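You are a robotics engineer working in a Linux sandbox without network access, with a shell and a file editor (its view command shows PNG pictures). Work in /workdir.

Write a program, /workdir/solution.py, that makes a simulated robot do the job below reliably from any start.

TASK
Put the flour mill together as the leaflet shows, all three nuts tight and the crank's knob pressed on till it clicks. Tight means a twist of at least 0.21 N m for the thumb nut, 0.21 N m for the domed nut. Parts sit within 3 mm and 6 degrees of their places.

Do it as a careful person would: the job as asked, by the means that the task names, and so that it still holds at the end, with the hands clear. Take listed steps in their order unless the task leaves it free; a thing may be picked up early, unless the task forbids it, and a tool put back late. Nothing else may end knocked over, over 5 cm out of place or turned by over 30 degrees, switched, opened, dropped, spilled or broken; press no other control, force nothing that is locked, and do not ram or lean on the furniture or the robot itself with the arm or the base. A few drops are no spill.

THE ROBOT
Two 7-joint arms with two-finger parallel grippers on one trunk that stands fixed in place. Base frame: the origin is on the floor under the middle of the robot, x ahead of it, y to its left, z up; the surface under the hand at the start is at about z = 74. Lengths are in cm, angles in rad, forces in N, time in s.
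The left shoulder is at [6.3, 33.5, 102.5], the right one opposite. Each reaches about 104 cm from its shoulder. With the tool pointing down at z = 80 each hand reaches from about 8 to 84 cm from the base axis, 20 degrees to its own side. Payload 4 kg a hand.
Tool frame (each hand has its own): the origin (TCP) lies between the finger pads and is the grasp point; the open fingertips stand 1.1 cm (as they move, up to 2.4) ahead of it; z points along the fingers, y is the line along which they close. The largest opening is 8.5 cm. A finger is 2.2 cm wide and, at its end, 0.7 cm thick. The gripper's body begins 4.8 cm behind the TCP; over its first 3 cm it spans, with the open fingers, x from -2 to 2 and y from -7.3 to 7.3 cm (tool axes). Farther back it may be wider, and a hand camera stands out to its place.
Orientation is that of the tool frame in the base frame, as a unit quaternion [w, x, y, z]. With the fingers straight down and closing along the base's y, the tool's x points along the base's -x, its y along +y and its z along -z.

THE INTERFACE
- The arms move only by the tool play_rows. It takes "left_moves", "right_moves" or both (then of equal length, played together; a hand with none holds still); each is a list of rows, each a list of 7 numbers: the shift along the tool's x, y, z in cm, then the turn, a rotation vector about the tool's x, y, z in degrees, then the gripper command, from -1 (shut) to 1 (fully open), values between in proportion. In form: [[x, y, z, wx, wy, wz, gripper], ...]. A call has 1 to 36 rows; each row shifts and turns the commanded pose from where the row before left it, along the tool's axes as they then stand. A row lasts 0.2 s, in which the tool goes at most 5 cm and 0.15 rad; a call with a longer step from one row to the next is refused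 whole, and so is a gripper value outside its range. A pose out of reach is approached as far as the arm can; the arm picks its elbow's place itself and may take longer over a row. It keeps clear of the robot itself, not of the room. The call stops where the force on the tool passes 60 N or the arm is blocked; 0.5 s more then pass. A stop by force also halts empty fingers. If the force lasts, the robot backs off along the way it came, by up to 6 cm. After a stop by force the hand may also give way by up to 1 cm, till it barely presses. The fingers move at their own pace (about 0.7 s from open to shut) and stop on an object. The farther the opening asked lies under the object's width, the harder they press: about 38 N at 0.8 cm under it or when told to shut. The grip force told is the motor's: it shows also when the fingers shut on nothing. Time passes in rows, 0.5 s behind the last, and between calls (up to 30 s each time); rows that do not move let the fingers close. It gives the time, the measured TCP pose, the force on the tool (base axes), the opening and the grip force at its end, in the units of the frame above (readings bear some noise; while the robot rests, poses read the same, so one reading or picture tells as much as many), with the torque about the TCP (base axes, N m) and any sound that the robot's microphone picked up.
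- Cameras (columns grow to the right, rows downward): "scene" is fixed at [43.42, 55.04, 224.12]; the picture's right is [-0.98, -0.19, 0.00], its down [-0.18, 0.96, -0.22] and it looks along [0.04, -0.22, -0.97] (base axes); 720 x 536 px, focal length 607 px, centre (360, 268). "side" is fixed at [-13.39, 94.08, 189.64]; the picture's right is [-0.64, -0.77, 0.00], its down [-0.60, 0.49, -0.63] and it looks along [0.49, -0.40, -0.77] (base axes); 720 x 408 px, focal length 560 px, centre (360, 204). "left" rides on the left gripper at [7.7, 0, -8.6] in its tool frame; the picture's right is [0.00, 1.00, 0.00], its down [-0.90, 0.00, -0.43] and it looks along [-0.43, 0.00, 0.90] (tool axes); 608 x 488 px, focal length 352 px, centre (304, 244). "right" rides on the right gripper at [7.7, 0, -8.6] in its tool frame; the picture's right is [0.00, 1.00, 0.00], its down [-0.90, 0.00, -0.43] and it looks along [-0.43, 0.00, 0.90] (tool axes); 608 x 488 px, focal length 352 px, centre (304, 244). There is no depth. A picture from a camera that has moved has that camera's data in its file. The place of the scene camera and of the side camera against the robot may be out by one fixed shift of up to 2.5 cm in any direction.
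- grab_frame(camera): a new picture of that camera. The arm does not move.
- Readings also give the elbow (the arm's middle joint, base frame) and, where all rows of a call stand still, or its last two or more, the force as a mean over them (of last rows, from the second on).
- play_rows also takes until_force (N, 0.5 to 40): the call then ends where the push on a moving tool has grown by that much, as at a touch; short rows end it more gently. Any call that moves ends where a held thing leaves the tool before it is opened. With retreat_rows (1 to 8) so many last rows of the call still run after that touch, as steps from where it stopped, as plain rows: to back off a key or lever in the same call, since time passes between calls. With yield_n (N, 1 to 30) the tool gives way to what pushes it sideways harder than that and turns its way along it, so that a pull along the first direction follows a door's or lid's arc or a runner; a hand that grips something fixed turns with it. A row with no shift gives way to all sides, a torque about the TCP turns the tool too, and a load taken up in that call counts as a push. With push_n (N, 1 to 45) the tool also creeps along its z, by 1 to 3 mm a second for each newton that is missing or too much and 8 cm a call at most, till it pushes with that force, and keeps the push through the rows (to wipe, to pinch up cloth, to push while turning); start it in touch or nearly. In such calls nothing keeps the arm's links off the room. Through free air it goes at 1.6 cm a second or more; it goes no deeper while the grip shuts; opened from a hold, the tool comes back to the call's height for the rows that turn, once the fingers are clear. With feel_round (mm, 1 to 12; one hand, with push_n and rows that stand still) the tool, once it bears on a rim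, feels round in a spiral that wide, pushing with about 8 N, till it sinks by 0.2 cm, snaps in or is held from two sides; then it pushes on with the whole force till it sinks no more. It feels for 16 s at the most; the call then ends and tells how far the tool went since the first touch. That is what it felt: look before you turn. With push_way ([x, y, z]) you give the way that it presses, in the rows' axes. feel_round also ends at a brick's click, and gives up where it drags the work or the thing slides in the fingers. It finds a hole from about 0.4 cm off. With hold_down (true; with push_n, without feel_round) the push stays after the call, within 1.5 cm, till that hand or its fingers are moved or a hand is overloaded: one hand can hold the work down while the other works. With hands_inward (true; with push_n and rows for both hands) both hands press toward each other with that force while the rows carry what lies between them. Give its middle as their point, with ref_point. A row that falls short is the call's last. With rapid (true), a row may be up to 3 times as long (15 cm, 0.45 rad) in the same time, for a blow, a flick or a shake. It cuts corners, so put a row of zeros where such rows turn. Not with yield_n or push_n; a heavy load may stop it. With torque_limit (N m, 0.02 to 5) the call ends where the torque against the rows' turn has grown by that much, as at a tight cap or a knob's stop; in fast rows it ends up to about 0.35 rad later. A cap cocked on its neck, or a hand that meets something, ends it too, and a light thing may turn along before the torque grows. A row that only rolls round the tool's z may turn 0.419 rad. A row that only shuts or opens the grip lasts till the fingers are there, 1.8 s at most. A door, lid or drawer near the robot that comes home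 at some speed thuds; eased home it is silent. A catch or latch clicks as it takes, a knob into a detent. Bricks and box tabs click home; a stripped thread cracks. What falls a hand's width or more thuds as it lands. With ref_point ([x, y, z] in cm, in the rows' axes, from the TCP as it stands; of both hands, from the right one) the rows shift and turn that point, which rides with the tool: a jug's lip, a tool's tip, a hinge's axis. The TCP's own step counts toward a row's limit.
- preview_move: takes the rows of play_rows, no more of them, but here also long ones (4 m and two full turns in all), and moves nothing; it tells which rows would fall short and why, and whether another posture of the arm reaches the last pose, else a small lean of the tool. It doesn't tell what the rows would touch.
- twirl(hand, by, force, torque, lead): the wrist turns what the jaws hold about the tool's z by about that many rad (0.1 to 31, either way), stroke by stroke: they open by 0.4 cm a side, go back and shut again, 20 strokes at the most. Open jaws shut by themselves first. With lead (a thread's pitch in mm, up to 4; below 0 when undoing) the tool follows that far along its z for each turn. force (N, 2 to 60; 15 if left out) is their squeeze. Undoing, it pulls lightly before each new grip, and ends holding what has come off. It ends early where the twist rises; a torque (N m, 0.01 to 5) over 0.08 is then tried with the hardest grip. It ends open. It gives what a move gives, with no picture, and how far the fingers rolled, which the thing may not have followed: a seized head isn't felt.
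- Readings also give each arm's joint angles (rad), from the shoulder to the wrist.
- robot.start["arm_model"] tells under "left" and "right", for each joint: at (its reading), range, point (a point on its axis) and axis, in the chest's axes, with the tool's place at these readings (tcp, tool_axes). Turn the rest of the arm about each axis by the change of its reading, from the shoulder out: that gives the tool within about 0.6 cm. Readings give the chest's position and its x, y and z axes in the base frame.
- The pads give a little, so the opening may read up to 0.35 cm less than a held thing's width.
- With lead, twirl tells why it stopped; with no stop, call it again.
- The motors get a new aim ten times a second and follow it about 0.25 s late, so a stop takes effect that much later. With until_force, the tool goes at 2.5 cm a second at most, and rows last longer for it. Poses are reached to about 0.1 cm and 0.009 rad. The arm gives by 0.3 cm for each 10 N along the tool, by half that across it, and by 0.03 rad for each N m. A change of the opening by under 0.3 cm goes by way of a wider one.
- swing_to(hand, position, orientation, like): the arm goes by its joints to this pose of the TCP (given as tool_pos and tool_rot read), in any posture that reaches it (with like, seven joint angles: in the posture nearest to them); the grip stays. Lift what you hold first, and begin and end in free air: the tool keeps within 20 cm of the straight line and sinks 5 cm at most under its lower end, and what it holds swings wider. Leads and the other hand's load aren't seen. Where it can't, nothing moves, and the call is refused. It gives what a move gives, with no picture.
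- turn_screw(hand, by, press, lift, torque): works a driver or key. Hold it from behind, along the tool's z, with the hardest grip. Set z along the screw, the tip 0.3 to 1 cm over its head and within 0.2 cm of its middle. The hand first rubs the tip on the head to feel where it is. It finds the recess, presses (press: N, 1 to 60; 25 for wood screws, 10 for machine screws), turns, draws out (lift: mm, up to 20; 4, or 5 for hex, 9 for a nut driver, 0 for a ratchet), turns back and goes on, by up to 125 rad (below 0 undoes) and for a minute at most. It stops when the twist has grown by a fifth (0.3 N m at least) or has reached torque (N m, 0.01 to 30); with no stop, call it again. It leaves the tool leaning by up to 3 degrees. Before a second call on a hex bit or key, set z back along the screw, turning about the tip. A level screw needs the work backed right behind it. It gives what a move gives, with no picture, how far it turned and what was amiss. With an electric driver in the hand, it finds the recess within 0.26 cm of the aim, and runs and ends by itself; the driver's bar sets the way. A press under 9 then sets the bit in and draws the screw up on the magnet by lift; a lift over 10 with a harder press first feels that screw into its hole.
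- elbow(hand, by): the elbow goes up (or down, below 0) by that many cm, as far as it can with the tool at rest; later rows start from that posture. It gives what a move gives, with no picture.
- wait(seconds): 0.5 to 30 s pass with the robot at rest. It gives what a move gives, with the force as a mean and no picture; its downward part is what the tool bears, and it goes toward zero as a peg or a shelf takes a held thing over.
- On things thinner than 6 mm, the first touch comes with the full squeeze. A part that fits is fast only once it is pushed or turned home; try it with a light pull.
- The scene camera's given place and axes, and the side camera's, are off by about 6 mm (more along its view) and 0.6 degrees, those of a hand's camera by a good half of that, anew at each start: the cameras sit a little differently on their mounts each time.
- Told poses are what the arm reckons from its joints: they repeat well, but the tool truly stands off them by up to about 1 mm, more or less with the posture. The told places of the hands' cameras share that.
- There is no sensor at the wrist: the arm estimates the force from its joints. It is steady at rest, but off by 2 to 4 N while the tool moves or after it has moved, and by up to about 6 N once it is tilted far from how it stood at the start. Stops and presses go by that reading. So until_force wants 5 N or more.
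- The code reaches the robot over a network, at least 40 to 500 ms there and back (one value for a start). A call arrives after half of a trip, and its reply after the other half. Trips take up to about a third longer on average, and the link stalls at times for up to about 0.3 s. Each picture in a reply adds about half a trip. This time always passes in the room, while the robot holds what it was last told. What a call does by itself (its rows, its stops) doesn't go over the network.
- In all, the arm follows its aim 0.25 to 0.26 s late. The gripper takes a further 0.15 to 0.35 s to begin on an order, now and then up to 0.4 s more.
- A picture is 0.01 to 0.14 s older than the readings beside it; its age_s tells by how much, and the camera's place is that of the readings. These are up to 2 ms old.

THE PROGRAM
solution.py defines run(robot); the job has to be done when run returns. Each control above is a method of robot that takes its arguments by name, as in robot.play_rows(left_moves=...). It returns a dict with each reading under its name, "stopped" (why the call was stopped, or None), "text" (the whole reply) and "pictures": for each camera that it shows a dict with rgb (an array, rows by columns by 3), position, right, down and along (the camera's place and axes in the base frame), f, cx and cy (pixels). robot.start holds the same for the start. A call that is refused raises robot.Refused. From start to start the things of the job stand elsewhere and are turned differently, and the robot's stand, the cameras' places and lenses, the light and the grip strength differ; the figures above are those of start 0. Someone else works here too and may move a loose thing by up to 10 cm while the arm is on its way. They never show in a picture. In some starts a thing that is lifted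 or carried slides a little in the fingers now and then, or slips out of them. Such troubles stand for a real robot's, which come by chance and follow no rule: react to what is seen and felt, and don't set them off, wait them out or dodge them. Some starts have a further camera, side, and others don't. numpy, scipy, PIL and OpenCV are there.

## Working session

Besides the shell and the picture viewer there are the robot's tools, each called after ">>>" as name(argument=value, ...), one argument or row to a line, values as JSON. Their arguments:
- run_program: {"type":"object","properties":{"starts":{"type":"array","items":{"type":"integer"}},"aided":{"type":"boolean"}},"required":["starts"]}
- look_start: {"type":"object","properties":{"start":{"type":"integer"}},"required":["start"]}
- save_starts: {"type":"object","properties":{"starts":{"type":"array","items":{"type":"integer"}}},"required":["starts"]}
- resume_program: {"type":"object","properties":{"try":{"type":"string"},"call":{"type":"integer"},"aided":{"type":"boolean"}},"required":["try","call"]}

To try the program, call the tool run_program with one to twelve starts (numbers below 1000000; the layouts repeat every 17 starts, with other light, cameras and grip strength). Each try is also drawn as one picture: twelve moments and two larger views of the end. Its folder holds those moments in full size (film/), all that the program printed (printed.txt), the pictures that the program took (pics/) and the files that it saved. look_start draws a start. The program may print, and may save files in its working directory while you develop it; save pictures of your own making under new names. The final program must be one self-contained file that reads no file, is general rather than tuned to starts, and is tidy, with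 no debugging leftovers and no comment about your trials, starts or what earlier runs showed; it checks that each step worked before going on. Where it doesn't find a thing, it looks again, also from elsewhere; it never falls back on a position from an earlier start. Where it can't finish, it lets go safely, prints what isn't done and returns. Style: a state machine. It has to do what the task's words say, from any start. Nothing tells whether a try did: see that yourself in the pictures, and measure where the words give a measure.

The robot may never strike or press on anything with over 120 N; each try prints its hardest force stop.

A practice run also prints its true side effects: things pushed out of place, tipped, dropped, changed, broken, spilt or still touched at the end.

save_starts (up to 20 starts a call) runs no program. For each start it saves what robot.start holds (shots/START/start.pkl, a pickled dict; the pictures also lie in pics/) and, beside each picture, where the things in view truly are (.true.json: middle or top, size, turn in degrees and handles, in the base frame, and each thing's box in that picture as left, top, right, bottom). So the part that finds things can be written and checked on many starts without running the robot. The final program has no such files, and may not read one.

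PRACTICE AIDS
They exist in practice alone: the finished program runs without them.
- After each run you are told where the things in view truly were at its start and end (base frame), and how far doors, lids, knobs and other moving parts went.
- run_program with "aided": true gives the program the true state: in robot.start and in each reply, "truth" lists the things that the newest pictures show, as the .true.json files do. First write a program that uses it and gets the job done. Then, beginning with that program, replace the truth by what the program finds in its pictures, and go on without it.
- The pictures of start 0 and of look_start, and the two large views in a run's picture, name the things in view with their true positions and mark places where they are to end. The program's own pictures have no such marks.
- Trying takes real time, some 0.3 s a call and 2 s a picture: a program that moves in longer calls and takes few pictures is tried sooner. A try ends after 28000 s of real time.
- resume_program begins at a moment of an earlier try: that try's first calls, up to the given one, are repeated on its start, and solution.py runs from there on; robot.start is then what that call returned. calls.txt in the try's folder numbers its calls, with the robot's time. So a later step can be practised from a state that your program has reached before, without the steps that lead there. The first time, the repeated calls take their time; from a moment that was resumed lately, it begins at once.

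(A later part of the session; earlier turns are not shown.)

```bash
cd /workdir; for d in runs/013_start*; do echo "== $d"; grep -E "CASE|DROP|RESULT|SETBACK" $d/log.txt | cut -c1-200; done
```

```text
== runs/013_start10
CASE pillar
DROP pillar [  6.45 -18.66  99.05] 70
!! SETBACK approach pillar no grasp suits it
!! SETBACK approach pillar no grasp suits it
!! SETBACK approach pillar no grasp suits it
!! SETBACK approach pillar no grasp suits it
!! SETBACK approach pillar no grasp suits it
!! SETBACK approach pillar no grasp suits it
!! SETBACK approach pillar no grasp suits it
!! SETBACK approach pillar no grasp suits it
!! SETBACK approach pillar no grasp suits it
RESULT GAVEUP pillar
CASE stone case
    fit measure CASE sup 0.79 c [-13.71  28.93  77.9 ] d [ 0.05 -0.05 -0.  ] rot [-0. -0.  0.] yaw 0.1 tilt 0.0
    fit measure CASE sup 0.79 c [-13.71  28.93  77.9 ] d [-0.04  0.05 -0.  ] rot [-0. -0.  0.] yaw 0.1 tilt 0.0
    fit inspect_load CASE sup 0.80 c [-13.74  28.91  83.9 ] d [0.04 0.   0.02] rot [-0.2 -0.1  0. ] yaw 0.0 tilt 0.2
DROP stone case [-13.22  27.82  87.82] 0
    fit measure CASE sup 0.81 c [-13.26  27.91  77.9 ] d [ 0.03 -0.01  0.  ] rot [-0. -0. -0.] yaw 0.0 tilt 0.0
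    fit measure CASE sup 0.80 c [-13.26  27.91  77.9 ] d [ 0.03 -0.01  0.  ] rot [-0. -0. -0.] yaw 0.0 tilt 0.0
RESULT READY stone case setbacks 1 [-13.26  27.91  77.9 ] 0 v 70
CASE hopper
DROP hopper [-13.22  17.54  91.52] 0
RESULT READY hopper setbacks 1 [-15.12  16.03  78.7 ] 0 v 80
CASE upper millstone
DROP upper millstone [-1.4  18.04 88.13] 45
!! SETBACK search upper millstone it is nowhere to be seen
RESULT GAVEUP upper millstone
CASE bearing
!! SETBACK pick bearing the fingers missed it
DROP bearing [ -4.7  -10.73  86.28] 45
!! SETBACK pick bearing the fingers missed it
RESULT READY bearing setbacks 3 [-14.99  -6.02  76.4 ] 0 v 125
CASE thumb nut
!! SETBACK set_down thumb nut it is no longer between the fingers
!! SETBACK approach thumb nut it lies the other way up
!! SETBACK approach thumb nut it lies the other way up
!! SETBACK approach thumb nut it lies the other way up
DROP thumb nut [-9.52  1.38 95.19] 0
RESULT READY thumb nut setbacks 5 [-14.94   1.94  75.91] 0 v 175
CASE lower millstone
DROP lower millstone [ 1.19 34.   88.47] 1
RESULT READY lower millstone setbacks 1 [ 1.25 34.03 76.1 ] 0 v 182
CASE feed worm
DROP feed worm [-10.39  37.24  95.42] 45
!! SETBACK pick drawer the left hand was held up
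RESULT GAVEUP feed worm
== runs/013_start13
CASE thumb nut
DROP thumb nut [ 6.17 -3.37 86.81] 0
RESULT READY thumb nut setbacks 1 [ 6.22 -3.56 82.91] 0 v 26
CASE crank
DROP crank [-14.02  -5.2   94.68] 0
RESULT READY crank setbacks 1 [-14.6   -2.56  76.95] 0 v 40
CASE drawer
DROP drawer [ 1.06 16.73 94.23] 45
RESULT READY drawer setbacks 1 [-14.99  -0.14  76.95] 0 v 53
CASE knob
DROP knob [  7.65 -25.26  85.89] 0
RESULT READY knob setbacks 1 [-4.13 15.04 77.35] 0 v 67
CASE lower millstone
!! SETBACK pick lower millstone the left hand was held up
DROP lower millstone [-5.08 14.02 93.49] 0
RESULT READY lower millstone setbacks 2 [-11.33  11.34  76.1 ] 0 v 79
CASE feed worm
DROP feed worm [-19.51  25.69  91.01] 0
RESULT READY feed worm setbacks 1 [-19.51  25.71  76.7 ] 0 v 86
CASE bearing
DROP bearing [  0.8  -30.89  91.35] 0
RESULT READY bearing setbacks 1 [ -4.07 -15.94  76.4 ] 0 v 96
CASE thumb nut
DROP thumb nut [-11.75 -14.28  95.21] 47
RESULT READY thumb nut setbacks 1 [-12.78 -13.59  75.91] 0 v 103
CASE drawer
DROP drawer [ 1.56 21.37 87.03] 70
RESULT READY drawer setbacks 1 [-5.64 31.55 76.95] 0 v 120
CASE domed nut
!! SETBACK pick domed nut the left hand was held up
DROP domed nut [-15.44  -1.32  88.52] 45
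RESULT READY domed nut setbacks 2 [-19.35  -1.79  76.41] 0 v 135
CASE pillar
DROP pillar [ 10.11 -31.02  91.54] 70
RESULT READY pillar setbacks 1 [-15.12   3.82  81.1 ] 0 v 145
CASE crank
DROP crank [ 3.38 19.91 95.82] 45
RESULT READY crank setbacks 1 [ 6.3  17.52 76.95] 0 v 152
CASE bush
DROP bush [ -7.42 -18.18  91.71] 0
RESULT READY bush setbacks 1 [-14.84  -5.88  76.75] 0 v 165
CASE bridge bar
DROP bridge bar [ -7.62 -11.71  93.25] 0
RESULT READY bridge bar setbacks 1 [ -3.93 -21.96  75.7 ] 0 v 175
CASE upper millstone
DROP upper millstone [-8.89  0.11 88.06] 0
RESULT READY upper millstone setbacks 1 [-14.12   0.2   75.95] 0 v 185
CASE hopper
DROP hopper [-12.05  14.5   84.83] 0
RESULT READY hopper setbacks 1 [-11.94  19.96  78.7 ] 0 v 195
CASE stone case
    fit measure CASE sup 0.80 c [-13.82  28.96  77.9 ] d [-0.03 -0.01  0.  ] rot [-0. -0. -0.] yaw 0.1 tilt 0.0
    fit measure CASE sup 0.80 c [-13.82  28.97  77.9 ] d [-0.03 -0.01  0.  ] rot [-0. -0. -0.] yaw 0.1 tilt 0.0
    fit inspect_load CASE sup 0.82 c [-13.84  28.94  83.84] d [ 0.01 -0.03  0.03] rot [-0.1  0.1  0. ] yaw -0.0 tilt 0.1
DROP stone case [-9.56 20.06 87.79] 0
!! SETBACK search stone case it is nowhere to be seen
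RESULT GAVEUP stone case
CASE spindle
DROP spindle [ -2.41 -18.39  99.68] 45
!! SETBACK approach spindle it is no longer where it was
RESULT READY spindle setbacks 2 [-19.55  25.67  84.8 ] 0 v 254
== runs/013_start18
CASE pillar
DROP pillar [  2.66 -30.78  93.28] 0
RESULT READY pillar setbacks 1 [-14.9   -0.05  81.1 ] 0 v 29
CASE thumb nut
DROP thumb nut [ -7.54 -11.72  91.57] 45
RESULT READY thumb nut setbacks 1 [ -7.9  -12.44  75.91] 0 v 36
CASE crank
!! SETBACK pick crank the fingers missed it
DROP crank [12.79 -4.23 80.52] 45
RESULT READY crank setbacks 2 [11.99 -1.62 75.75] 0 v 48
CASE thumb nut
DROP thumb nut [  6.66 -33.89  93.24] 0
RESULT READY thumb nut setbacks 1 [-15.07  -7.96  75.91] 0 v 61
CASE bearing
DROP bearing [  1.26 -27.    90.63] 0
RESULT READY bearing setbacks 1 [-14.87 -13.93  76.4 ] 0 v 75
CASE lower millstone
DROP lower millstone [-14.99   7.97  84.34] 0
RESULT READY lower millstone setbacks 1 [-14.9    7.99  76.1 ] 0 v 85
CASE feed worm
DROP feed worm [-6.21 44.94 83.36] 0
!! SETBACK set_down feed worm the hand has no room to put it there
RESULT READY feed worm setbacks 2 [-14.85  27.99  76.7 ] 0 v 96
CASE spindle
DROP spindle [  2.16 -13.49  93.69] 0
RESULT READY spindle setbacks 1 [  2.16 -13.49  84.8 ] 0 v 103
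CASE stone case
    fit measure CASE sup 0.80 c [-15.82  41.51  77.9 ] d [-0.02 -0.14 -0.  ] rot [ 0. -0.  0.] yaw 0.1 tilt 0.0
    fit measure CASE sup 0.81 c [-15.82  41.51  77.9 ] d [-0.02  0.06 -0.  ] rot [ 0. -0.  0.] yaw 0.1 tilt 0.0
    fit inspect_load CASE sup 0.78 c [-15.84  41.52  83.95] d [-0.02 -0.03  0.02] rot [-0.2  0.1 -0. ] yaw 0.2 tilt 0.2
DROP stone case [-11.2   27.48  95.43] 45
    fit measure CASE sup 0.76 c [-9.48 31.66 78.11] d [ 0.   -0.1  -0.04] rot [ 0.  -0.3  0. ] yaw 102.9 tilt 89.5
    fit measure CASE sup 0.75 c [-9.48 31.66 78.11] d [-0.   -0.1  -0.04] rot [-0.  -0.3  0. ] yaw 102.9 tilt 89.5
    fit inspect_load CASE sup 0.81 c [-9.35 31.65 83.95] d [ 0.02 -0.07  0.02] rot [-0.1  0.3 -0. ] yaw 103.0 tilt 89.9
    fit inspect_load CASE sup 0.86 c [-15.02  35.96  83.86] d [0. 0. 0.] rot [0. 0. 0.] yaw 140.0 tilt 0.2
    fit measure CASE sup 0.80 c [-14.87  35.96  77.9 ] d [ 0.13 -0.04  0.  ] rot [-0. -0. -0.] yaw 140.1 tilt 0.0
    fit measure CASE sup 0.80 c [-14.87  35.96  77.9 ] d [ 0.03 -0.04  0.  ] rot [-0. -0. -0.] yaw 140.1 tilt 0.0
RESULT READY stone case setbacks 1 [-14.87  35.96  77.9 ] 0 v 113
CASE hopper
DROP hopper [-7.51  9.35 88.97] 0
!! SETBACK pick hopper the fingers met something
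!! SETBACK pick hopper the fingers met something
!! SETBACK pick hopper the fingers met something
!! SETBACK pick hopper the fingers met something
!! SETBACK pick hopper the fingers met something
RESULT GAVEUP hopper
CASE drawer
RESULT GAVEUP drawer
== runs/013_start21
CASE knob
DROP knob [ -7.11 -11.77  91.24] 0
RESULT READY knob setbacks 1 [-14.79   0.42  77.35] 0 v 32
CASE bearing
DROP bearing [  0.46 -44.57  85.98] 70
RESULT READY bearing setbacks 1 [-15.04   7.84  76.4 ] 0 v 45
CASE bush
DROP bush [ 11.9  -16.42 115.03] 107
!! SETBACK set_down bush the left arm has no clear way
!! SETBACK set_down bush the left arm has no clear way
!! SETBACK set_down bush the left arm has no clear way
!! SETBACK set_down bush the left arm has no clear way
!! SETBACK set_down bush the left arm has no clear way
RESULT GAVEUP bush
CASE bridge bar
DROP bridge bar [ -8.21 -18.94  93.55] 45
RESULT GAVEUP bridge bar
CASE feed worm
DROP feed worm [-18.6   35.67  87.27] 0
RESULT READY feed worm setbacks 1 [-18.58  35.65  76.7 ] 0 v 181
CASE crank
DROP crank [ -9.43 -25.07  88.52] 45
RESULT READY crank setbacks 1 [-18.79  -3.19  76.95] 0 v 198
CASE drawer
!! SETBACK approach bridge bar no grasp suits it
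!! SETBACK search bridge bar it is nowhere to be seen
RESULT GAVEUP drawer
== runs/013_start22
CASE drawer
DROP drawer [ 0.59 14.48 88.85] 0
RESULT READY drawer setbacks 1 [-14.89   5.87  76.95] 0 v 29
CASE domed nut
DROP domed nut [-9.78 -4.07 85.52] 0
RESULT READY domed nut setbacks 1 [-18.41  -5.29  76.41] 0 v 39
CASE spindle
DROP spindle [  1.99 -13.09  92.38] 0
!! SETBACK approach spindle it is no longer where it was
!! SETBACK search spindle it is nowhere to be seen
RESULT GAVEUP spindle
CASE upper millstone
DROP upper millstone [-1.1  23.85 89.41] 70
RESULT READY upper millstone setbacks 1 [-6.56 19.94 75.95] 0 v 76
CASE bearing
DROP bearing [  9.39 -30.97  91.9 ] 0
RESULT READY bearing setbacks 1 [-0.02 16.01 76.4 ] 0 v 92
CASE knob
DROP knob [-15.68  -9.2   87.85] 43
RESULT READY knob setbacks 1 [-15.15 -12.01  77.35] 0 v 102
CASE drawer
!! SETBACK approach domed nut no grasp suits it
DROP drawer [-6.66  3.65 87.82] 0
RESULT READY drawer setbacks 2 [-15.02   5.94  76.95] 0 v 122
CASE hopper
DROP hopper [-8.83 12.82 89.3 ] 0
!! SETBACK pick hopper the fingers met something
RESULT READY hopper setbacks 2 [-3.92 37.93 78.7 ] 0 v 137
CASE pillar
DROP pillar [ -0.64 -21.36  98.39] 45
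RESULT READY pillar setbacks 1 [-14.93  17.94  81.1 ] 0 v 150
CASE thumb nut
DROP thumb nut [-11.73  -4.82  84.05] 0
RESULT READY thumb nut setbacks 1 [-14.91  -5.89  75.91] 0 v 166
CASE crank
DROP crank [-5.39 -8.13 95.6 ] 70
RESULT READY crank setbacks 1 [-13.27 -11.71  76.95] 0 v 173
CASE bush
DROP bush [ -3.66 -37.91  87.81] 44
RESULT READY bush setbacks 1 [-11.98  -1.96  76.75] 0 v 186
CASE crank
DROP crank [-17.87 -10.    85.65] 43
!! SETBACK pick crank the fingers met something
!! SETBACK pick crank the fingers met something
!! SETBACK pick crank the fingers met something
!! SETBACK pick crank the fingers met something
!! SETBACK pick crank the fingers met something
!! SETBACK pick crank the fingers met something
!! SETBACK pick crank the fingers met something
!! SETBACK pick crank the fingers met something
!! SETBACK pick crank the fingers met something
RESULT GAVEUP crank
== runs/013_start28
CASE pillar
DROP pillar [  1.01 -11.79  86.74] 0
!! SETBACK approach pillar the left arm has no clear way
!! SETBACK approach pillar the left arm has no clear way
RESULT READY pillar setbacks 3 [  1.03 -11.84  81.1 ] 0 v 34
CASE domed nut
DROP domed nut [  2.78 -11.65  93.  ] 0
!! SETBACK approach domed nut the right arm has no clear way
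RESULT READY domed nut setbacks 2 [-14.96  -0.04  76.41] 0 v 48
CASE knob
DROP knob [-14.48 -10.52  86.89] 0
RESULT READY knob setbacks 1 [-14.52 -10.52  77.35] 0 v 55
CASE hopper
DROP hopper [-7.98  2.49 93.7 ] 70
RESULT READY hopper setbacks 1 [-15.12  18.05  78.7 ] 0 v 65
CASE crank
DROP crank [ -6.33 -11.23  92.25] 45
!! SETBACK approach pillar it is no longer where it was
!! SETBACK search pillar the left arm has no clear way
RESULT GAVEUP crank
CASE drawer
!! SETBACK approach domed nut no grasp suits it
!! SETBACK search domed nut the left arm has no clear way
RESULT GAVEUP drawer
CASE upper millstone
!! SETBACK approach drawer no grasp suits it
DROP upper millstone [-4.08 25.55 92.63] 0
RESULT READY upper millstone setbacks 2 [-5.63 31.74 75.95] 0 v 101
CASE thumb nut
DROP thumb nut [-13.08   7.13  83.25] 0
RESULT READY thumb nut setbacks 1 [-15.02   0.07  75.91] 0 v 123
CASE stone case
    fit measure CASE sup 0.86 c [-14.39  45.77  77.47] d [0.   0.03 0.  ] rot [-0.1  0.2 -0.1] yaw 0.0 tilt 17.8
    fit measure CASE sup 0.86 c [-14.39  45.77  77.47] d [0.   0.03 0.  ] rot [-0.1  0.2 -0.1] yaw 0.0 tilt 17.8
    fit inspect_load CASE sup 0.72 c [-14.44  45.79  83.46] d [-0.02  0.04 -0.02] rot [ 0. -0.  0.] yaw -0.0 tilt 17.8
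    fit inspect_load CASE sup 0.75 c [-15.03   7.98  83.95] d [0. 0. 0.] rot [0. 0. 0.] yaw 25.0 tilt 0.2
    fit measure CASE sup 0.83 c [-14.95   7.99  77.9 ] d [ 0.05 -0.01 -0.  ] rot [ 0. -0.  0.] yaw 25.0 tilt 0.0
    fit measure CASE sup 0.83 c [-14.95   7.99  77.9 ] d [-0.05 -0.01 -0.  ] rot [ 0. -0.  0.] yaw 25.0 tilt 0.0
    fit inspect_load CASE sup 0.77 c [-14.99   8.06  83.89] d [-0.02 -0.   -0.01] rot [ 0.1  0.1 -0. ] yaw 25.0 tilt 0.0
DROP stone case [-11.16   6.02  84.27] 0
    fit measure CASE sup 0.81 c [-16.66   5.97  78.15] d [-0.06 -0.01 -0.01] rot [0.  0.4 0. ] yaw 0.6 tilt 90.3
    fit measure CASE sup 0.81 c [-16.66   5.97  78.15] d [-0.07 -0.01 -0.01] rot [0.  0.4 0. ] yaw 0.6 tilt 90.4
    fit inspect_load CASE sup 0.79 c [-16.69   5.97  84.05] d [-0.02 -0.02 -0.02] rot [ 0.1 -0.2 -0. ] yaw 0.5 tilt 90.0
    fit inspect_load CASE sup 0.86 c [-14.96   8.01  83.83] d [0. 0. 0.] rot [0. 0. 0.] yaw 89.9 tilt 0.1
    fit measure CASE sup 0.80 c [-14.94   7.77  77.9 ] d [ 0.06 -0.23 -0.  ] rot [-0.  0.  0.] yaw 90.0 tilt 0.0
    fit measure CASE sup 0.81 c [-14.94   7.77  77.9 ] d [-0.04 -0.03 -0.  ] rot [-0.  0.  0.] yaw 90.0 tilt 0.0
RESULT READY stone case setbacks 1 [-14.94   7.77  77.9 ] 0 v 136
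CASE spindle
DROP spindle [  2.31 -14.19  86.48] 0
!! SETBACK approach spindle it is no longer where it was
RESULT READY spindle setbacks 2 [-18.36  28.4   84.8 ] 0 v 168
CASE bridge bar
DROP bridge bar [-12.05 -23.59  94.25] 0
RESULT READY bridge bar setbacks 1 [-12.21 -22.73  75.7 ] 0 v 175
CASE drawer
DROP drawer [ 0.96 13.35 84.64] 0
RESULT READY drawer setbacks 1 [ 0.04 19.91 76.95] 0 v 185
CASE thumb nut
DROP thumb nut [  4.86 -26.83  94.02] 70
!! SETBACK approach thumb nut it is no longer where it was
RESULT READY thumb nut setbacks 2 [-15.01   0.09  75.91] 0 v 216
CASE feed worm
    fit measure CASE sup 0.81 c [-15.01   7.83  77.9 ] d [-0.07  0.07 -0.  ] rot [0. 0. 0.] yaw 0.1 tilt 0.0
    fit measure CASE sup 0.81 c [-15.01   7.83  77.9 ] d [ 0.03 -0.03 -0.  ] rot [0. 0. 0.] yaw 0.1 tilt 0.0
    fit inspect_load CASE sup 0.75 c [-15.04   7.82  83.85] d [-0.04  0.02 -0.02] rot [0.1 0.1 0. ] yaw 0.1 tilt 0.1
    fit inspect_load CASE sup 0.73 c [-15.02  37.95  83.93] d [0. 0. 0.] rot [0. 0. 0.] yaw 70.2 tilt 0.2
!! SETBACK approach feed worm no grasp suits it
!! SETBACK approach feed worm no grasp suits it
!! SETBACK approach feed worm it is no longer where it was
!! SETBACK approach feed worm it is no longer where it was
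!! SETBACK approach feed worm it is no longer where it was
!! SETBACK search feed worm it is nowhere to be seen
RESULT GAVEUP feed worm
== runs/013_start31
CASE spindle
DROP spindle [  1.87 -12.09  84.56] 0
RESULT READY spindle setbacks 1 [  1.82 -12.13  84.8 ] 0 v 26
CASE hopper
DROP hopper [-10.2   20.65  97.71] 70
!! SETBACK pick hopper the fingers met something
!! SETBACK pick hopper the fingers met something
!! SETBACK pick hopper the fingers met something
!! SETBACK pick hopper the fingers met something
!! SETBACK pick hopper the fingers met something
RESULT GAVEUP hopper
CASE drawer
DROP drawer [ 0.37 13.23 95.11] 1
!! SETBACK approach drawer no grasp suits it
!! SETBACK approach drawer no grasp suits it
!! SETBACK approach drawer no grasp suits it
!! SETBACK approach drawer no grasp suits it
!! SETBACK approach drawer no grasp suits it
!! SETBACK approach drawer no grasp suits it
!! SETBACK approach drawer no grasp suits it
!! SETBACK approach drawer no grasp suits it
!! SETBACK approach drawer no grasp suits it
RESULT GAVEUP drawer
CASE domed nut
DROP domed nut [-11.1  -10.56  91.14] 45
!! SETBACK approach domed nut it is no longer where it was
RESULT READY domed nut setbacks 2 [-17.09 -16.86  76.41] 0 v 249
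CASE knob
DROP knob [ -5.57 -24.26  83.58] 0
RESULT READY knob setbacks 1 [-14.98  -2.01  77.35] 0 v 262
CASE upper millstone
DROP upper millstone [-3.35 34.42 95.52] 70
RESULT READY upper millstone setbacks 1 [ 3.75 33.2  75.95] 0 v 269
== runs/013_start32
CASE spindle
DROP spindle [ 12.9  -11.13  88.77] 45
!! SETBACK approach spindle no grasp suits it
!! SETBACK approach spindle it is no longer where it was
RESULT READY spindle setbacks 3 [-18.61  25.14  85.07] 9 v 85
CASE bush
DROP bush [-3.72 11.62 94.28] 45
!! SETBACK pick drawer the left hand was held up
!! SETBACK pick drawer the left hand was held up
!! SETBACK approach feed worm no grasp suits it
!! SETBACK approach feed worm no grasp suits it
!! SETBACK search feed worm it is nowhere to be seen
RESULT GAVEUP bush
CASE bearing
DROP bearing [  9.56 -32.82  93.12] 0
RESULT READY bearing setbacks 1 [  9.44 -32.88  75.2 ] 0 v 156
CASE drawer
DROP drawer [-14.16   1.18  93.04] 0
RESULT READY drawer setbacks 1 [-15.02  -0.07  76.95] 0 v 170
CASE knob
DROP knob [-8.31 -5.54 95.05] 0
RESULT READY knob setbacks 1 [-8.33 -5.54 78.25] 0 v 180
CASE hopper
DROP hopper [-9.93 13.65 90.39] 0
RESULT READY hopper setbacks 1 [-10.18  12.69  78.7 ] 0 v 187
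CASE thumb nut
DROP thumb nut [ -1.43 -22.59  92.88] 45
!! SETBACK set_down thumb nut the right arm was held up
RESULT READY thumb nut setbacks 2 [ -3.79 -15.58  75.91] 0 v 203
CASE crank
DROP crank [-9.86 16.41 93.02] 0
RESULT READY crank setbacks 1 [-11.62  19.11  76.95] 0 v 223
CASE bridge bar
DROP bridge bar [ -8.22 -19.6   89.07] 45
RESULT READY bridge bar setbacks 1 [ -7.09 -20.97  75.7 ] 0 v 230
== runs/013_start6
CASE upper millstone
DROP upper millstone [-3.13 28.75 95.62] 45
RESULT READY upper millstone setbacks 1 [-8.53 40.19 75.95] 0 v 26
CASE bush
DROP bush [-4.48 -7.56 95.72] 45
!! SETBACK pick bush it does not sit in the fingers as it should
RESULT READY bush setbacks 2 [-15.07  -0.1   76.75] 0 v 55
CASE pillar
DROP pillar [  2.26 -26.87  94.05] 0
RESULT READY pillar setbacks 1 [  2.38 -26.77  81.1 ] 0 v 62
CASE bearing
DROP bearing [ -7.51 -29.32  93.03] 45
!! SETBACK pick bearing the fingers missed it
RESULT READY bearing setbacks 2 [-14.89  -7.98  76.4 ] 0 v 77
CASE crank
DROP crank [ -5.38 -13.44  95.5 ] 0
RESULT READY crank setbacks 1 [-15.91   6.97  76.95] 0 v 94
CASE bridge bar
DROP bridge bar [ -6.97 -16.1   86.5 ] 0
RESULT READY bridge bar setbacks 1 [ -7.41 -15.8   75.7 ] 0 v 101
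CASE crank
DROP crank [-14.47   2.58  94.77] 0
RESULT GAVEUP crank
CASE spindle
DROP spindle [ 12.65 -25.22 102.9 ] 70
!! SETBACK approach domed nut no grasp suits it
!! SETBACK search domed nut it is nowhere to be seen
RESULT GAVEUP spindle
== runs/013_start9
CASE bush
!! SETBACK pick bush the fingers missed it
DROP bush [-5.56 -2.39 87.26] 1
RESULT READY bush setbacks 2 [-5.64 -2.4  83.75] 0 v 30
CASE spindle
DROP spindle [  9.85 -22.9   98.17] 70
RESULT READY spindle setbacks 1 [ 11.68 -21.51  76.16] 82 v 37
CASE feed worm
DROP feed worm [-5.3  34.74 84.99] 0
RESULT READY feed worm setbacks 1 [-5.29 34.77 76.7 ] 0 v 44
CASE drawer
DROP drawer [ 0.97 15.57 87.31] 1
RESULT READY drawer setbacks 1 [-15.04   0.07  76.95] 0 v 54
CASE crank
!! SETBACK approach crank it is no longer where it was
!! SETBACK approach knob the left arm has no clear way
!! SETBACK approach crank no grasp suits it
!! SETBACK approach crank no grasp suits it
!! SETBACK approach crank no grasp suits it
!! SETBACK approach crank no grasp suits it
!! SETBACK approach crank no grasp suits it
!! SETBACK approach crank no grasp suits it
!! SETBACK approach crank no grasp suits it
!! SETBACK approach crank no grasp suits it
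RESULT GAVEUP crank
CASE drawer
DROP drawer [-11.76  -1.36  95.43] 72
RESULT READY drawer setbacks 1 [-14.95   0.11  76.95] 0 v 128
CASE crank
!! SETBACK approach crank no grasp suits it
!! SETBACK approach crank no grasp suits it
!! SETBACK approach crank no grasp suits it
!! SETBACK approach crank no grasp suits it
!! SETBACK approach crank no grasp suits it
!! SETBACK approach crank no grasp suits it
!! SETBACK approach crank no grasp suits it
!! SETBACK approach crank no grasp suits it
!! SETBACK approach crank no grasp suits it
!! SETBACK approach crank no grasp suits it
RESULT GAVEUP crank
CASE bridge bar
DROP bridge bar [-6.89 -8.8  92.85] 0
RESULT READY bridge bar setbacks 1 [-16.83 -13.63  76.56] 30 v 171
CASE pillar
DROP pillar [-7.78 22.84 91.14] 0
RESULT READY pillar setbacks 1 [-7.77 22.62 81.1 ] 0 v 178
CASE stone case
    fit measure CASE sup 0.81 c [-13.82  29.05  77.9 ] d [ 0.    0.03 -0.  ] rot [ 0. -0.  0.] yaw 0.1 tilt 0.0
    fit measure CASE sup 0.81 c [-13.82  29.05  77.9 ] d [ 0.01  0.03 -0.  ] rot [ 0. -0.  0.] yaw 0.1 tilt 0.0
    fit inspect_load CASE sup 0.81 c [-13.82  28.99  83.9 ] d [-0.   -0.03  0.04] rot [-0.3 -0.1 -0. ] yaw 0.2 tilt 0.3
DROP stone case [-7.02 14.82 87.65] 0
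    fit measure CASE sup 0.64 c [-10.99  11.33  78.13] d [-0.03  0.    0.  ] rot [ 0.  -0.4  0. ] yaw 43.4 tilt 89.7
    fit measure CASE sup 0.64 c [-10.99  11.33  78.13] d [-0.03  0.    0.  ] rot [-0.  -0.5 -0. ] yaw 43.4 tilt 89.6
    fit inspect_load CASE sup 0.73 c [-10.98  11.36  83.96] d [-0.02 -0.01  0.  ] rot [-0. -0.  0.] yaw 43.3 tilt 89.8
    fit inspect_load CASE sup 0.74 c [-15.06  30.01  84.29] d [-0.   -0.04  0.11] rot [-0. -0.  0.] yaw 145.0 tilt 90.2
    fit measure CASE sup 0.32 c [-15.    30.15  78.14] d [ 0.05  0.11 -0.02] rot [-1.5 -1.  -0. ] yaw 146.9 tilt 90.1
    fit measure CASE sup 0.77 c [-14.89  30.54  78.14] d [ 0.06  0.   -0.02] rot [-0.   0.8  0. ] yaw 144.6 tilt 90.7
    fit measure CASE sup 0.78 c [-14.88  30.52  78.14] d [ 0.01 -0.02 -0.  ] rot [ 0.  -0.1 -0. ] yaw 144.6 tilt 90.6
    fit measure CASE sup 0.78 c [-14.88  30.52  78.14] d [ 0.   -0.02 -0.  ] rot [ 0.1 -0.1  0. ] yaw 144.6 tilt 90.6
    fit inspect_load CASE sup 0.81 c [-14.91  30.56  84.1 ] d [ 0.01  0.01 -0.01] rot [ 0.3 -0.6  0. ] yaw 144.9 tilt 90.0
    fit inspect_load CASE sup 0.90 c [-15.06  29.99  83.87] d [0. 0. 0.] rot [0. 0. 0.] yaw -65.0 tilt 0.2
    fit measure CASE sup 0.77 c [-15.13  30.05  77.9 ] d [-0.08  0.01 -0.  ] rot [-0. -0.  0.] yaw -65.0 tilt 0.0
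    fit measure CASE sup 0.78 c [-15.13  30.04  77.9 ] d [ 0.02  0.01 -0.  ] rot [-0. -0.  0.] yaw -65.0 tilt 0.0
RESULT READY stone case setbacks 1 [-15.13  30.05  77.9 ] 0 v 192
CASE upper millstone
DROP upper millstone [-4.89  3.47 91.74] 1
RESULT READY upper millstone setbacks 1 [-4.87  3.41 82.95] 0 v 204
CASE thumb nut
DROP thumb nut [-11.38   7.53  94.14] 0
!! SETBACK approach thumb nut it lies the other way up
RESULT READY thumb nut setbacks 2 [-15.11  -0.13  75.91] 0 v 231
```

```bash
cd /workdir; cat src/00_head.py src/70_job.py
```

```text
"""Assembles the flour mill in the order of its leaflet.

Lengths are in cm, forces in N, and angles in degrees except for joints and rotation vectors.
Poses are 4 x 4 matrices in the robot's base frame.
"""
import copy
import itertools
from collections import namedtuple
from enum import Enum, auto
from functools import cached_property

import cv2
import numpy as np
from scipy.spatial.transform import Rotation


class Setback(Exception):
    """A step did not go as planned."""


# ---------------------------------------------------------------- the job

class State(Enum):
    SURVEY = auto()
    CHOOSE = auto()
    SEARCH = auto()
    APPROACH = auto()
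    PICK = auto()
    SET_DOWN = auto()
    CARRY = auto()
    INSERT = auto()
    STEADY = auto()
    TIGHTEN = auto()
    PRESS = auto()
    RELEASE = auto()
    SHUT = auto()
    CHECK = auto()
    RECOVER = auto()
    FINISH = auto()
    END = auto()


TOUCH = 7.0
PITCH = 0.125
# A nut is tightened as far as the grip allows, in N m for each N of it, but to within these limits.
TORQUE_PER_GRIP, TORQUES = 0.0135, (0.25, 0.42)
# How many setbacks, and how many states in all, one step of the leaflet may take.
PATIENCE, STAMINA = 9, 140
# The heights over its seat between which a part is led from the mill's axis to the mouth as it was seen.
BENDS = {LOWER_STONE: (0, 13), WORM: (0, 11), UPPER_STONE: (0, 11), CASE: (3.2, 4.2), BUSH: (1.2, 2.7)}
TWIRL_ROOM = [post(3.5, 98, 104), post(7.3, 103.5, 109), post(10.5, 108.5, 135)]


class Job(Bench):
    """The state machine. Each state is the method of its name, which returns the next state."""

    def __init__(self, robot):
        super().__init__(robot)
        self.setbacks = self.effort = 0
        self.lead_in = np.zeros(3)
        self.picked_at = None
        self.hover_level = 0.0

    def run(self):
        state = State.SURVEY
        while state is not State.END:
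            self.effort += 1
            if self.setbacks > PATIENCE + 3 or self.effort > STAMINA:
                state = State.FINISH
            try:
                state = getattr(self, state.name.lower())()
            except Setback as setback:
                print(f'{state.name.lower()}, {self.part.kind.name if self.part else "mill"}: {setback}')
                self.setbacks += 1
                state = State.RECOVER

    # ---- motions that the states share

    def bring(self, pose, lane):
        """The best way to hold the part at a pose: the tool's pose there, and the posture for hovering."""
        for option in self.ways_to(pose, lane) or self.ways_to(pose, lane, -0.15):
            return pose @ option.grasp.tool, option.posture
        raise Setback('the hand has no room to put it there')

    def resting_place(self):
        """A free spot of the tray where the hand can set its part down upright, or else where it was picked."""
        kind = self.part.kind
        for spot in free_spots(self.tray, kind, self.solids()):
            for yaw in range(0, kind.period or 1, 30):
                pose = self.tray @ shift(*spot[:2], BOARD) @ turn('z', yaw)
                room = clearance(self.solids(), moved(pose, kind.shape.points) + 0.7 * UP)
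                if room > 0.6 and self.ways_to(pose, STRAIGHT_UP):
                    return pose
        pose = self.picked_at @ self.held
        points = moved(inverse(self.tray) @ pose, kind.shape.points)
        return shift(z=max((ground_level(points) - points[:, 2]).max(), 0)) @ pose

    def vantage(self, hover, posture):
        """A pose beside the hovering one from which the camera sees the mouth past the part, and its posture."""
        hand, part, solids = self.hand, self.part, self.obstacles(self.hand)
        middle = self.seat[:3, 3] + self.way * part.stroke
        mouth, choices = middle + np.mgrid[-0.6:0.7:0.6, -0.6:0.7:0.6, -2.4:0.1:0.8].reshape(3, -1).T, []
        for reach, yaw in [(0, 0), *itertools.product((2.5, 4.5, 6.5), range(0, 360, 45))]:
            aside = shift(*moved(turn('z', yaw), [reach, 0, 0])) @ hover
            bent, view = hand.chain.polished(posture, aside), hand.prospect(aside)
            shown = view.shows(mouth, [solid.at(aside @ self.held) for solid in part.kind.shape.solids], 20)
            is_free = hand.gaps(np.linspace(bent, posture, 5), solids).min() > 1
            if reach == 0 or is_free and np.isfinite(hand.chain.strain(bent)):
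                choices.append((shown.mean() - 0.02 * reach - 0.004 * angle(view.eye - middle, UP), aside, bent))
        return max(choices, key=lambda each: each[0])[1:]

    @property
    def goal(self):
        """The seat, turned as nearly like the held part as the part's shape allows."""
        yaw, period = heading(inverse(self.seat) @ self.carried), self.part.kind.period
        return self.seat @ turn('z', yaw - (wrapped(yaw, period) if period > 30 else 0))

    def line_at(self, height):
        """The pose that the held part should have at a height over its seat."""
        share = np.interp(height, BENDS.get(self.part.kind, (-2, -1)), (0, 1))
        return shift(*self.way * height + share * self.lead_in) @ self.goal

    def tool_at(self, height):
        return self.line_at(height) @ inverse(self.held)

    def feed(self, arrival):
        """Moves the part on until it is at its seat or something holds it up."""
        end, stalls = 0 if self.part.kind is DRAWER else -0.3, 0
        while stalls < 2 and self.height > 0.15 and self.holds():
            before = self.height
            stopped = self.hand.slide(self.tool_at(before - 4 if before > 5 else end), 0.2, until_force=TOUCH)
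            stalls = stalls + 1 if self.height > before - 0.15 else 0
            if stopped and stalls and self.height < arrival:
                break

    def wiggle(self, caught, reach):
        """Lifts a part that has caught, sets it straight, and lowers it while it swings to and fro across the spot."""
        hand, kind = self.hand, self.part.kind
        hand.slide(shift(*0.3 * self.way) @ hand.pose)
        hand.slide(self.tool_at(caught + 0.25), 0.3, until_force=10)
        yaw, poses = reach * (18 if kind in KEYED else 4 if kind in (BRIDGE, DRAWER) else 0), []
        for row in range(34):
            across = self.mill @ turn('y', 90 * self.part.way[0]) @ turn('z', 11 * row + 400 * reach)
            pose = self.line_at(caught + 0.05 - 0.021 * row) @ turn('z', yaw * np.sin(0.76 * row))
            poses.append(shift(*across[:3, 0] * reach * np.sin(row * np.pi / 3)) @ pose @ inverse(self.held))
        hand.follow(poses, until_force=10)

    def let_go(self):
        if self.held is not None:
            self.part.last_seen = moved(self.carried, self.part.kind.shape.centre)
        self.held, self.hand.load = None, np.zeros((0, 4))
        self.hand.grip(self.hand.width + 0.9)

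    def draw_back(self):
        """Takes the hand gently back up to where it hovered; tells whether it got there."""
        hand = self.hand
        if self.held is not None and self.part.kind is DRAWER and self.is_started(self.carried):
            if hand.slide(shift(*self.way * (self.part.stroke + 1 - self.height)) @ hand.pose, 0.5, until_force=10):
                return False
        for _ in range(2):
            if hand.pose[2, 3] < self.hover_level - 1:
                hand.slide(shift(z=self.hover_level - hand.pose[2, 3]) @ hand.pose, 0.5, until_force=12)
        if hand.pose[2, 3] < self.hover_level - 1:
            return False
        self.hover_level = 0.0
        return True

    def leave(self):
        """Lets go and takes the hand away."""
        for _ in range(3):
            self.let_go()
            if self.draw_back():
                return
        raise Setback('the hand does not come free')

    # ---- the states

    def survey(self):
        """Finds the mill, calibrates the hand cameras on it and finds all parts."""
        pictures = self.link.robot.start['pictures']
        camera = 'side' if 'side' in pictures and self.setbacks % 2 else 'scene'
        if self.setbacks:
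            pictures = self.link.call('grab_frame', camera=camera)['pictures']
        rough = rough_mill(View(pictures[camera]))
        if rough is None:
            raise Setback('the tray does not show')
        self.tray = self.mill = rough
        first = self.views_of(self.left, [OVERVIEW])
        for view in first:
            self.tray = self.mill = sweep(view, MILL, self.mill, (6, 6, 0, 0, 0, 4), (0.25, 1), pivot=self.mill)
        views = [first + self.views_of(self.left, LOOKOUTS['left']), self.views_of(self.right, LOOKOUTS['right'])]
        if min(map(len, views)) < 3:
            raise Setback('the hands cannot get a view of it')
        self.calibrate(views)
        self.identify(views[0] + views[1], self.parts)
        self.unseen, self.setbacks = [], 0
        return State.CHOOSE

    def choose(self):
        """Takes the next step of the leaflet, unless a part must first be fetched from behind the growing mill."""
        if not self.loose or self.setbacks > PATIENCE:
            return State.FINISH
        if not self.the(SPINDLE).fitted:
            finished = [solid.at(self.mill @ part.seat) for part in self.parts[2:] for solid in part.kind.shape.solids]
            for self.part in self.loose[1:]:
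                if (self.part.pose is not None and clearance(finished, self.part.centre[None], enough=15) < 15
                        and not self.planner(finished).start and self.planner().start):
                    return State.APPROACH
        self.part = self.loose[0]
        return State.SEARCH if self.part.pose is None else State.APPROACH

    def search(self):
        """Looks for the part on the mill and round where it was last seen, and then all over the table."""
        part, hand = self.part, self.hand
        self.unseen, part.pose = UNSEEN, None
        if part.last_seen is not None and np.linalg.norm(np.cross(part.last_seen - self.seat[:3, 3], self.way)) < 7:
            part.pose = self.find_started() if part is self.loose[0] else None
        if part.last_seen is not None and part.pose is None:
            x, y, _ = moved(inverse(self.tray), part.last_seen)
            lookouts = [((x + dx, y + dy, BOARD), 30, None, (5, 15, 25, 35)) for dx in (-5, 5) for dy in (-5, 5)]
            self.identify(self.views_of(hand, lookouts), [part])
        if part.pose is None or part.doubts(part.pose) % 2:
            hands = self.hand, self.other(self.hand)
            self.identify([view for each in hands for view in self.views_of(each, LOOKOUTS[each.name])], self.loose)
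        self.unseen = []
        if part.pose is None:
            raise Setback('it is nowhere to be seen')
        if self.is_started(part.pose) and self.height_of(part.pose) < 0.35 and not part.to_fasten:
            return State.SHUT if part.kind is DRAWER else State.CHECK
        return State.APPROACH

    def approach(self):
        """Chooses a grasp, hovers over the part, or a neighbour that is in its way, and looks at it closely."""
        planner = self.planner()
        self.move = planner.next_move(self.part is not self.loose[0], self.is_started(self.part.pose))
        if self.part is self.loose[0]:
            outline = thinned(self.part.kind.shape.points, 150)
            neighbour, gap = self.nearest(moved(self.part.pose, outline) if planner.seat and self.move.hand is None
                                          else (moved(self.seat, outline) + self.lane[:, None]).reshape(-1, 3))
            if gap < (0.4 if self.move.hand else 6):
                self.part = neighbour
                self.move = self.planner().next_move(aside=True)
        if self.move.hand is None:
            raise Setback('no grasp suits it')
        self.use(self.move.hand)
        hand, part, option = self.hand, self.part, self.move.option
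        planned = part.pose @ option.grasp.tool
        self.draw_back()
        hand.travel(shift(*self.way_out()[-1]) @ planned, self.obstacles(hand), option.posture, option.opening)
        self.hover_level, part.last_seen = hand.pose[2, 3], part.centre
        if distance(hand.pose, planned) > HOVER + 1:
            hand.slide(shift(z=HOVER) @ planned, 0.5, until_force=8)
        view = hand.look()
        pose = self.measure(view, part.pose, 1.2)
        if pose is None:
            part.missed_at.append(part.pose)
            raise Setback('it is no longer where it was')
        if not part.doubts(pose) and self.is_other_way_up(view, pose):
            part.missed_at += [pose, pose]
            raise Setback('it lies the other way up')
        part.pose = settled(part.kind, pose)
        return State.PICK if np.abs(planned - part.pose @ option.grasp.tool).max() < 0.45 else State.APPROACH

    def pick(self):
        """Takes hold of the part and lifts it, unless it can go on from where it is."""
        hand, part, grasp = self.hand, self.part, self.move.option.grasp
        tool = self.picked_at = part.pose @ grasp.tool
        part.failed_grasps.append(tool)
        hand.move(shift(z=HOVER - 1) @ tool)
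        if hand.slide(tool, 0.5, until_force=8) and distance(hand.pose, tool) > 0.25:
            raise Setback('the fingers met something')
        hand.move(tool)
        hand.grip(0)
        if not self.holds():
            part.missed_at.append(part.pose)
            raise Setback('the fingers missed it')
        held = inverse(hand.pose) @ part.pose
        held[1, 3] = inverse(grasp.tool)[1, 3]
        self.take(held)
        part.pose = None
        if self.move.target is None and self.is_started(self.carried):
            return State.INSERT
        hand.move(shift(z=self.hover_level - hand.pose[2, 3]) @ hand.pose, step=1.2)
        if not self.inspect_load(hand.look(), is_known=False):
            raise Setback('it does not sit in the fingers as it should')
        part.failed_grasps.pop()
        return State.CARRY if self.move.target is None else State.SET_DOWN

    def set_down(self):
        """Rests the part on a free spot, to take it anew."""
        hand, held = self.hand, self.held
        tool, posture = self.bring(self.move.target, STRAIGHT_UP)
        hand.travel(shift(z=HOVER) @ tool, self.obstacles(hand), posture)
        self.hover_level = hand.pose[2, 3]
        is_seen = self.inspect_load(hand.look())
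        if self.has_slid(held):
            return State.SET_DOWN
        target = tool @ held
        tool = target @ inverse(self.held)
        hand.slide(shift(z=0.6) @ tool, 0.5, until_force=8)
        hand.slide(shift(z=-0.1 if is_seen else BOARD + 2 - tool[2, 3]) @ tool, 0.12, until_force=TOUCH)
        if self.move.topples:
            self.let_go()
            hand.slide(hand.pose @ shift(z=-3), 0.5, until_force=10)
        self.leave()
        self.part.pose = target
        return State.SEARCH if self.move.topples else State.CHOOSE

    def carry(self):
        """Brings the part before its seat, measures both in one picture and lines them up."""
        hand, part, held = self.hand, self.part, self.held
        tool, posture = self.bring(self.seat, self.lane)
        aside, posture = self.vantage(shift(*self.lane[-1]) @ tool, posture)
        hand.travel(aside, self.obstacles(hand), posture)
        self.hover_level, view = hand.pose[2, 3], hand.look()
        if not self.inspect_load(view):
            raise Setback('it does not sit in the fingers as it should')
        if self.has_slid(held):
            return State.CARRY
        self.track(view)
        self.lead_in, self.link.sounds = self.sight_mouth(view), ''
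        hand.move(shift(*self.lane[-1] - self.way * part.stroke) @ self.tool_at(part.stroke))
        hand.move(self.tool_at(part.stroke + 1))
        hand.slide(self.tool_at(part.stroke + 0.5))
        return State.INSERT

    def insert(self):
        """Feeds the part to its seat, or a nut to its thread, and looks whether it got there."""
        kind, catches = self.part.kind, []
        arrival = 1.15 if kind in (*NUTS, DRAWER) else 0.7 if kind is KNOB else 0.45
        for _ in range(8):
            self.feed(arrival)
            view = self.hand.look()
            self.inspect_load(view)
            caught = ((moved(self.carried, kind.shape.core) - moved(self.goal, kind.shape.core)) @ self.way).max()
            if (self.height if self.part.to_fasten else caught) < arrival:
                return {THUMB_NUT: State.TIGHTEN, DOMED_NUT: State.STEADY, KNOB: State.PRESS}.get(kind, State.RELEASE)
            repeats = sum(caught > earlier - 0.5 for earlier in catches)
            if repeats > 2 or angle(self.carried[:3, 2], UP) > 25:
                break
            catches.append(caught)
            self.track(view)
            self.wiggle(max(each for each in catches if each < caught + 0.3), 0.25 + 0.12 * repeats)
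        raise Setback('it does not go on')

    def steady(self):
        """Holds the crank by its pin with the other hand, so that the spindle cannot turn with the domed nut."""
        helper, crank = self.other(self.hand), self.the(CRANK)
        pin = shift(CRANK_ARM, 0, 1.2)
        solids = self.solids(crank) + [solid.at(self.mill) for solid in TWIRL_ROOM]
        found = options(helper, CRANK_PIN.grasps, crank.pose @ pin, line(0 * UP, 3 * UP), solids, (2.2,))
        if not found:
            raise Setback('the other hand does not reach the crank')
        tool = pin @ found[0].grasp.tool
        helper.travel(shift(z=3) @ crank.pose @ tool, self.obstacles(helper), found[0].posture, found[0].opening)
        self.sight_crank(helper.look(), self.hand.solids())
        self.helper = helper
        helper.move(crank.pose @ tool, step=0.5)
        helper.grip(0)
        if helper.width < 0.3:
            raise Setback('the other hand missed the crank')
        return State.TIGHTEN

    def tighten(self):
        """Screws the nut down, with the tool on the thread's axis, until it takes the torque."""
        hand, grasp = self.hand, self.move.option.grasp
        nut = self.line_at(self.height) @ turn('z', heading(inverse(self.held) @ inverse(grasp.tool)))
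        tool, torque = nut @ grasp.tool, float(np.clip(TORQUE_PER_GRIP * hand.read('grip_force'), *TORQUES))
        if distance(tool, hand.pose) > 0.25 or angle(tool[:3, 2], hand.pose[:3, 2]) > 2:
            hand.grip(hand.width + 0.8)
            hand.move(tool, step=0.4)
            self.take(inverse(hand.pose) @ nut)
        for stint in range(8):
            why = hand.twirl(2, torque, PITCH) or ''
            if 'torque' in why and self.height < 0.5:
                self.part.to_fasten = False
                return State.RELEASE
            if 'torque' in why:
                hand.twirl(-1, torque, -PITCH)
            elif 'nothing' in why:
                raise Setback(why)
            elif self.height < 0.15:
                hand.slide(shift(z=0.2 - self.height) @ hand.pose)
            if stint > 3:
                torque = max(0.85 * torque, TORQUES[0])
        raise Setback('it does not get tight')

    def press(self):
        """Presses the knob on until it clicks, and swings the crank to where the leaflet shows it."""
        hand, crank = self.hand, self.the(CRANK)
        forces = [14, 18, 24]
        while not any(sound in self.link.sounds for sound in ('snap', 'click')):
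            if not forces:
                raise Setback('it does not click')
            hand.push(-UP, forces.pop(0), 10)
        self.part.to_fasten = False
        hand.slide(shift(z=0.25) @ hand.pose)
        swing = self.mill @ turn('z', heading(self.mill @ crank.seat @ inverse(crank.pose))) @ inverse(self.mill)
        hand.slide(swing @ hand.pose, 0.3, until_force=10)
        crank.pose = swing @ crank.pose
        return State.RELEASE

    def release(self):
        self.part.pose = self.line_at(0)
        self.hover_level = max(self.hover_level, self.hand.pose[2, 3] + HOVER)
        self.leave()
        return State.SHUT if self.part.kind is DRAWER else State.CHECK

    def shut(self):
        """Pushes a drawer that stands ajar home by its knob."""
        hand, back = self.hand, self.way * (DRAWER_AJAR + 1.7)
        lane = np.vstack([line(0 * UP, back), line(back, back + HOVER * UP)])
        found = options(hand, DRAWER_PUSH.grasps, self.home, lane, self.solids(self.part), (0.01,), 0.1)
        if not found:
            raise Setback('the hand has no room to shut it')
        tool = self.home @ found[0].grasp.tool
        hand.travel(shift(*lane[-1]) @ tool, self.obstacles(hand), found[0].posture, 0)
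        self.hover_level = hand.pose[2, 3]
        if hand.slide(shift(*back) @ tool, 0.5, until_force=8):
            raise Setback('the fingers met something')
        hand.slide(shift(*self.way * 0.8) @ tool, 0.3, until_force=10)
        hand.slide(shift(*self.way * -0.3) @ tool, 0.1, until_force=TOUCH)
        self.part.pose = self.home
        hand.move(shift(*lane[-1]) @ tool)
        return State.CHECK

    def check(self):
        """Looks whether the part has stayed where it belongs."""
        part, view = self.part, self.hand.look()
        self.track(view)
        pose = self.measure(view, placed(part.pose, self.home[:3, 3]), 0.6)
        if pose is None:
            raise Setback('it is not in its place')
        part.pose = pose
        if part.kind is DRAWER and self.height_of(pose) > 0.25 - DRAWER_AJAR:
            raise Setback('it is not quite shut')
        part.fitted, self.setbacks, self.effort = True, 0, 0
        return State.CHOOSE

    def recover(self):
        """Draws back from a failed step. A part that is still held is tried again or set down; a lost one is sought."""
        goes_on = self.setbacks <= PATIENCE
        if self.part is None:
            return State.SURVEY if goes_on else State.FINISH
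        if self.held is not None and self.holds() and self.draw_back():
            self.use(self.hand)
            if self.move.target is None and self.setbacks % 2 and goes_on:
                return State.CARRY
            self.move = self.move._replace(target=self.resting_place(), topples=False)
            return State.SET_DOWN
        self.leave()
        return State.SEARCH if goes_on else State.FINISH

    def finish(self):
        """Puts down what is still held, takes the hands clear and tells what is not done."""
        for hand in [self.hand, self.other(self.hand)] if self.hand else []:
            try:
                if self.held is not None:
                    self.hover_level = hand.pose[2, 3]
                    hand.slide(shift(z=TABLE - hand.pose[2, 3]) @ hand.pose, 0.4, until_force=TOUCH)
                    self.leave()
                self.dismiss_helper()
                self.park(hand)
            except Setback as setback:
                print(f'finish: {setback}')
        if self.loose:
            print('Not done:', ', '.join(part.kind.name for part in self.loose))
        else:
            print('The mill is put together.')
        return State.END


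def run(robot):
    Job(robot).run()
```

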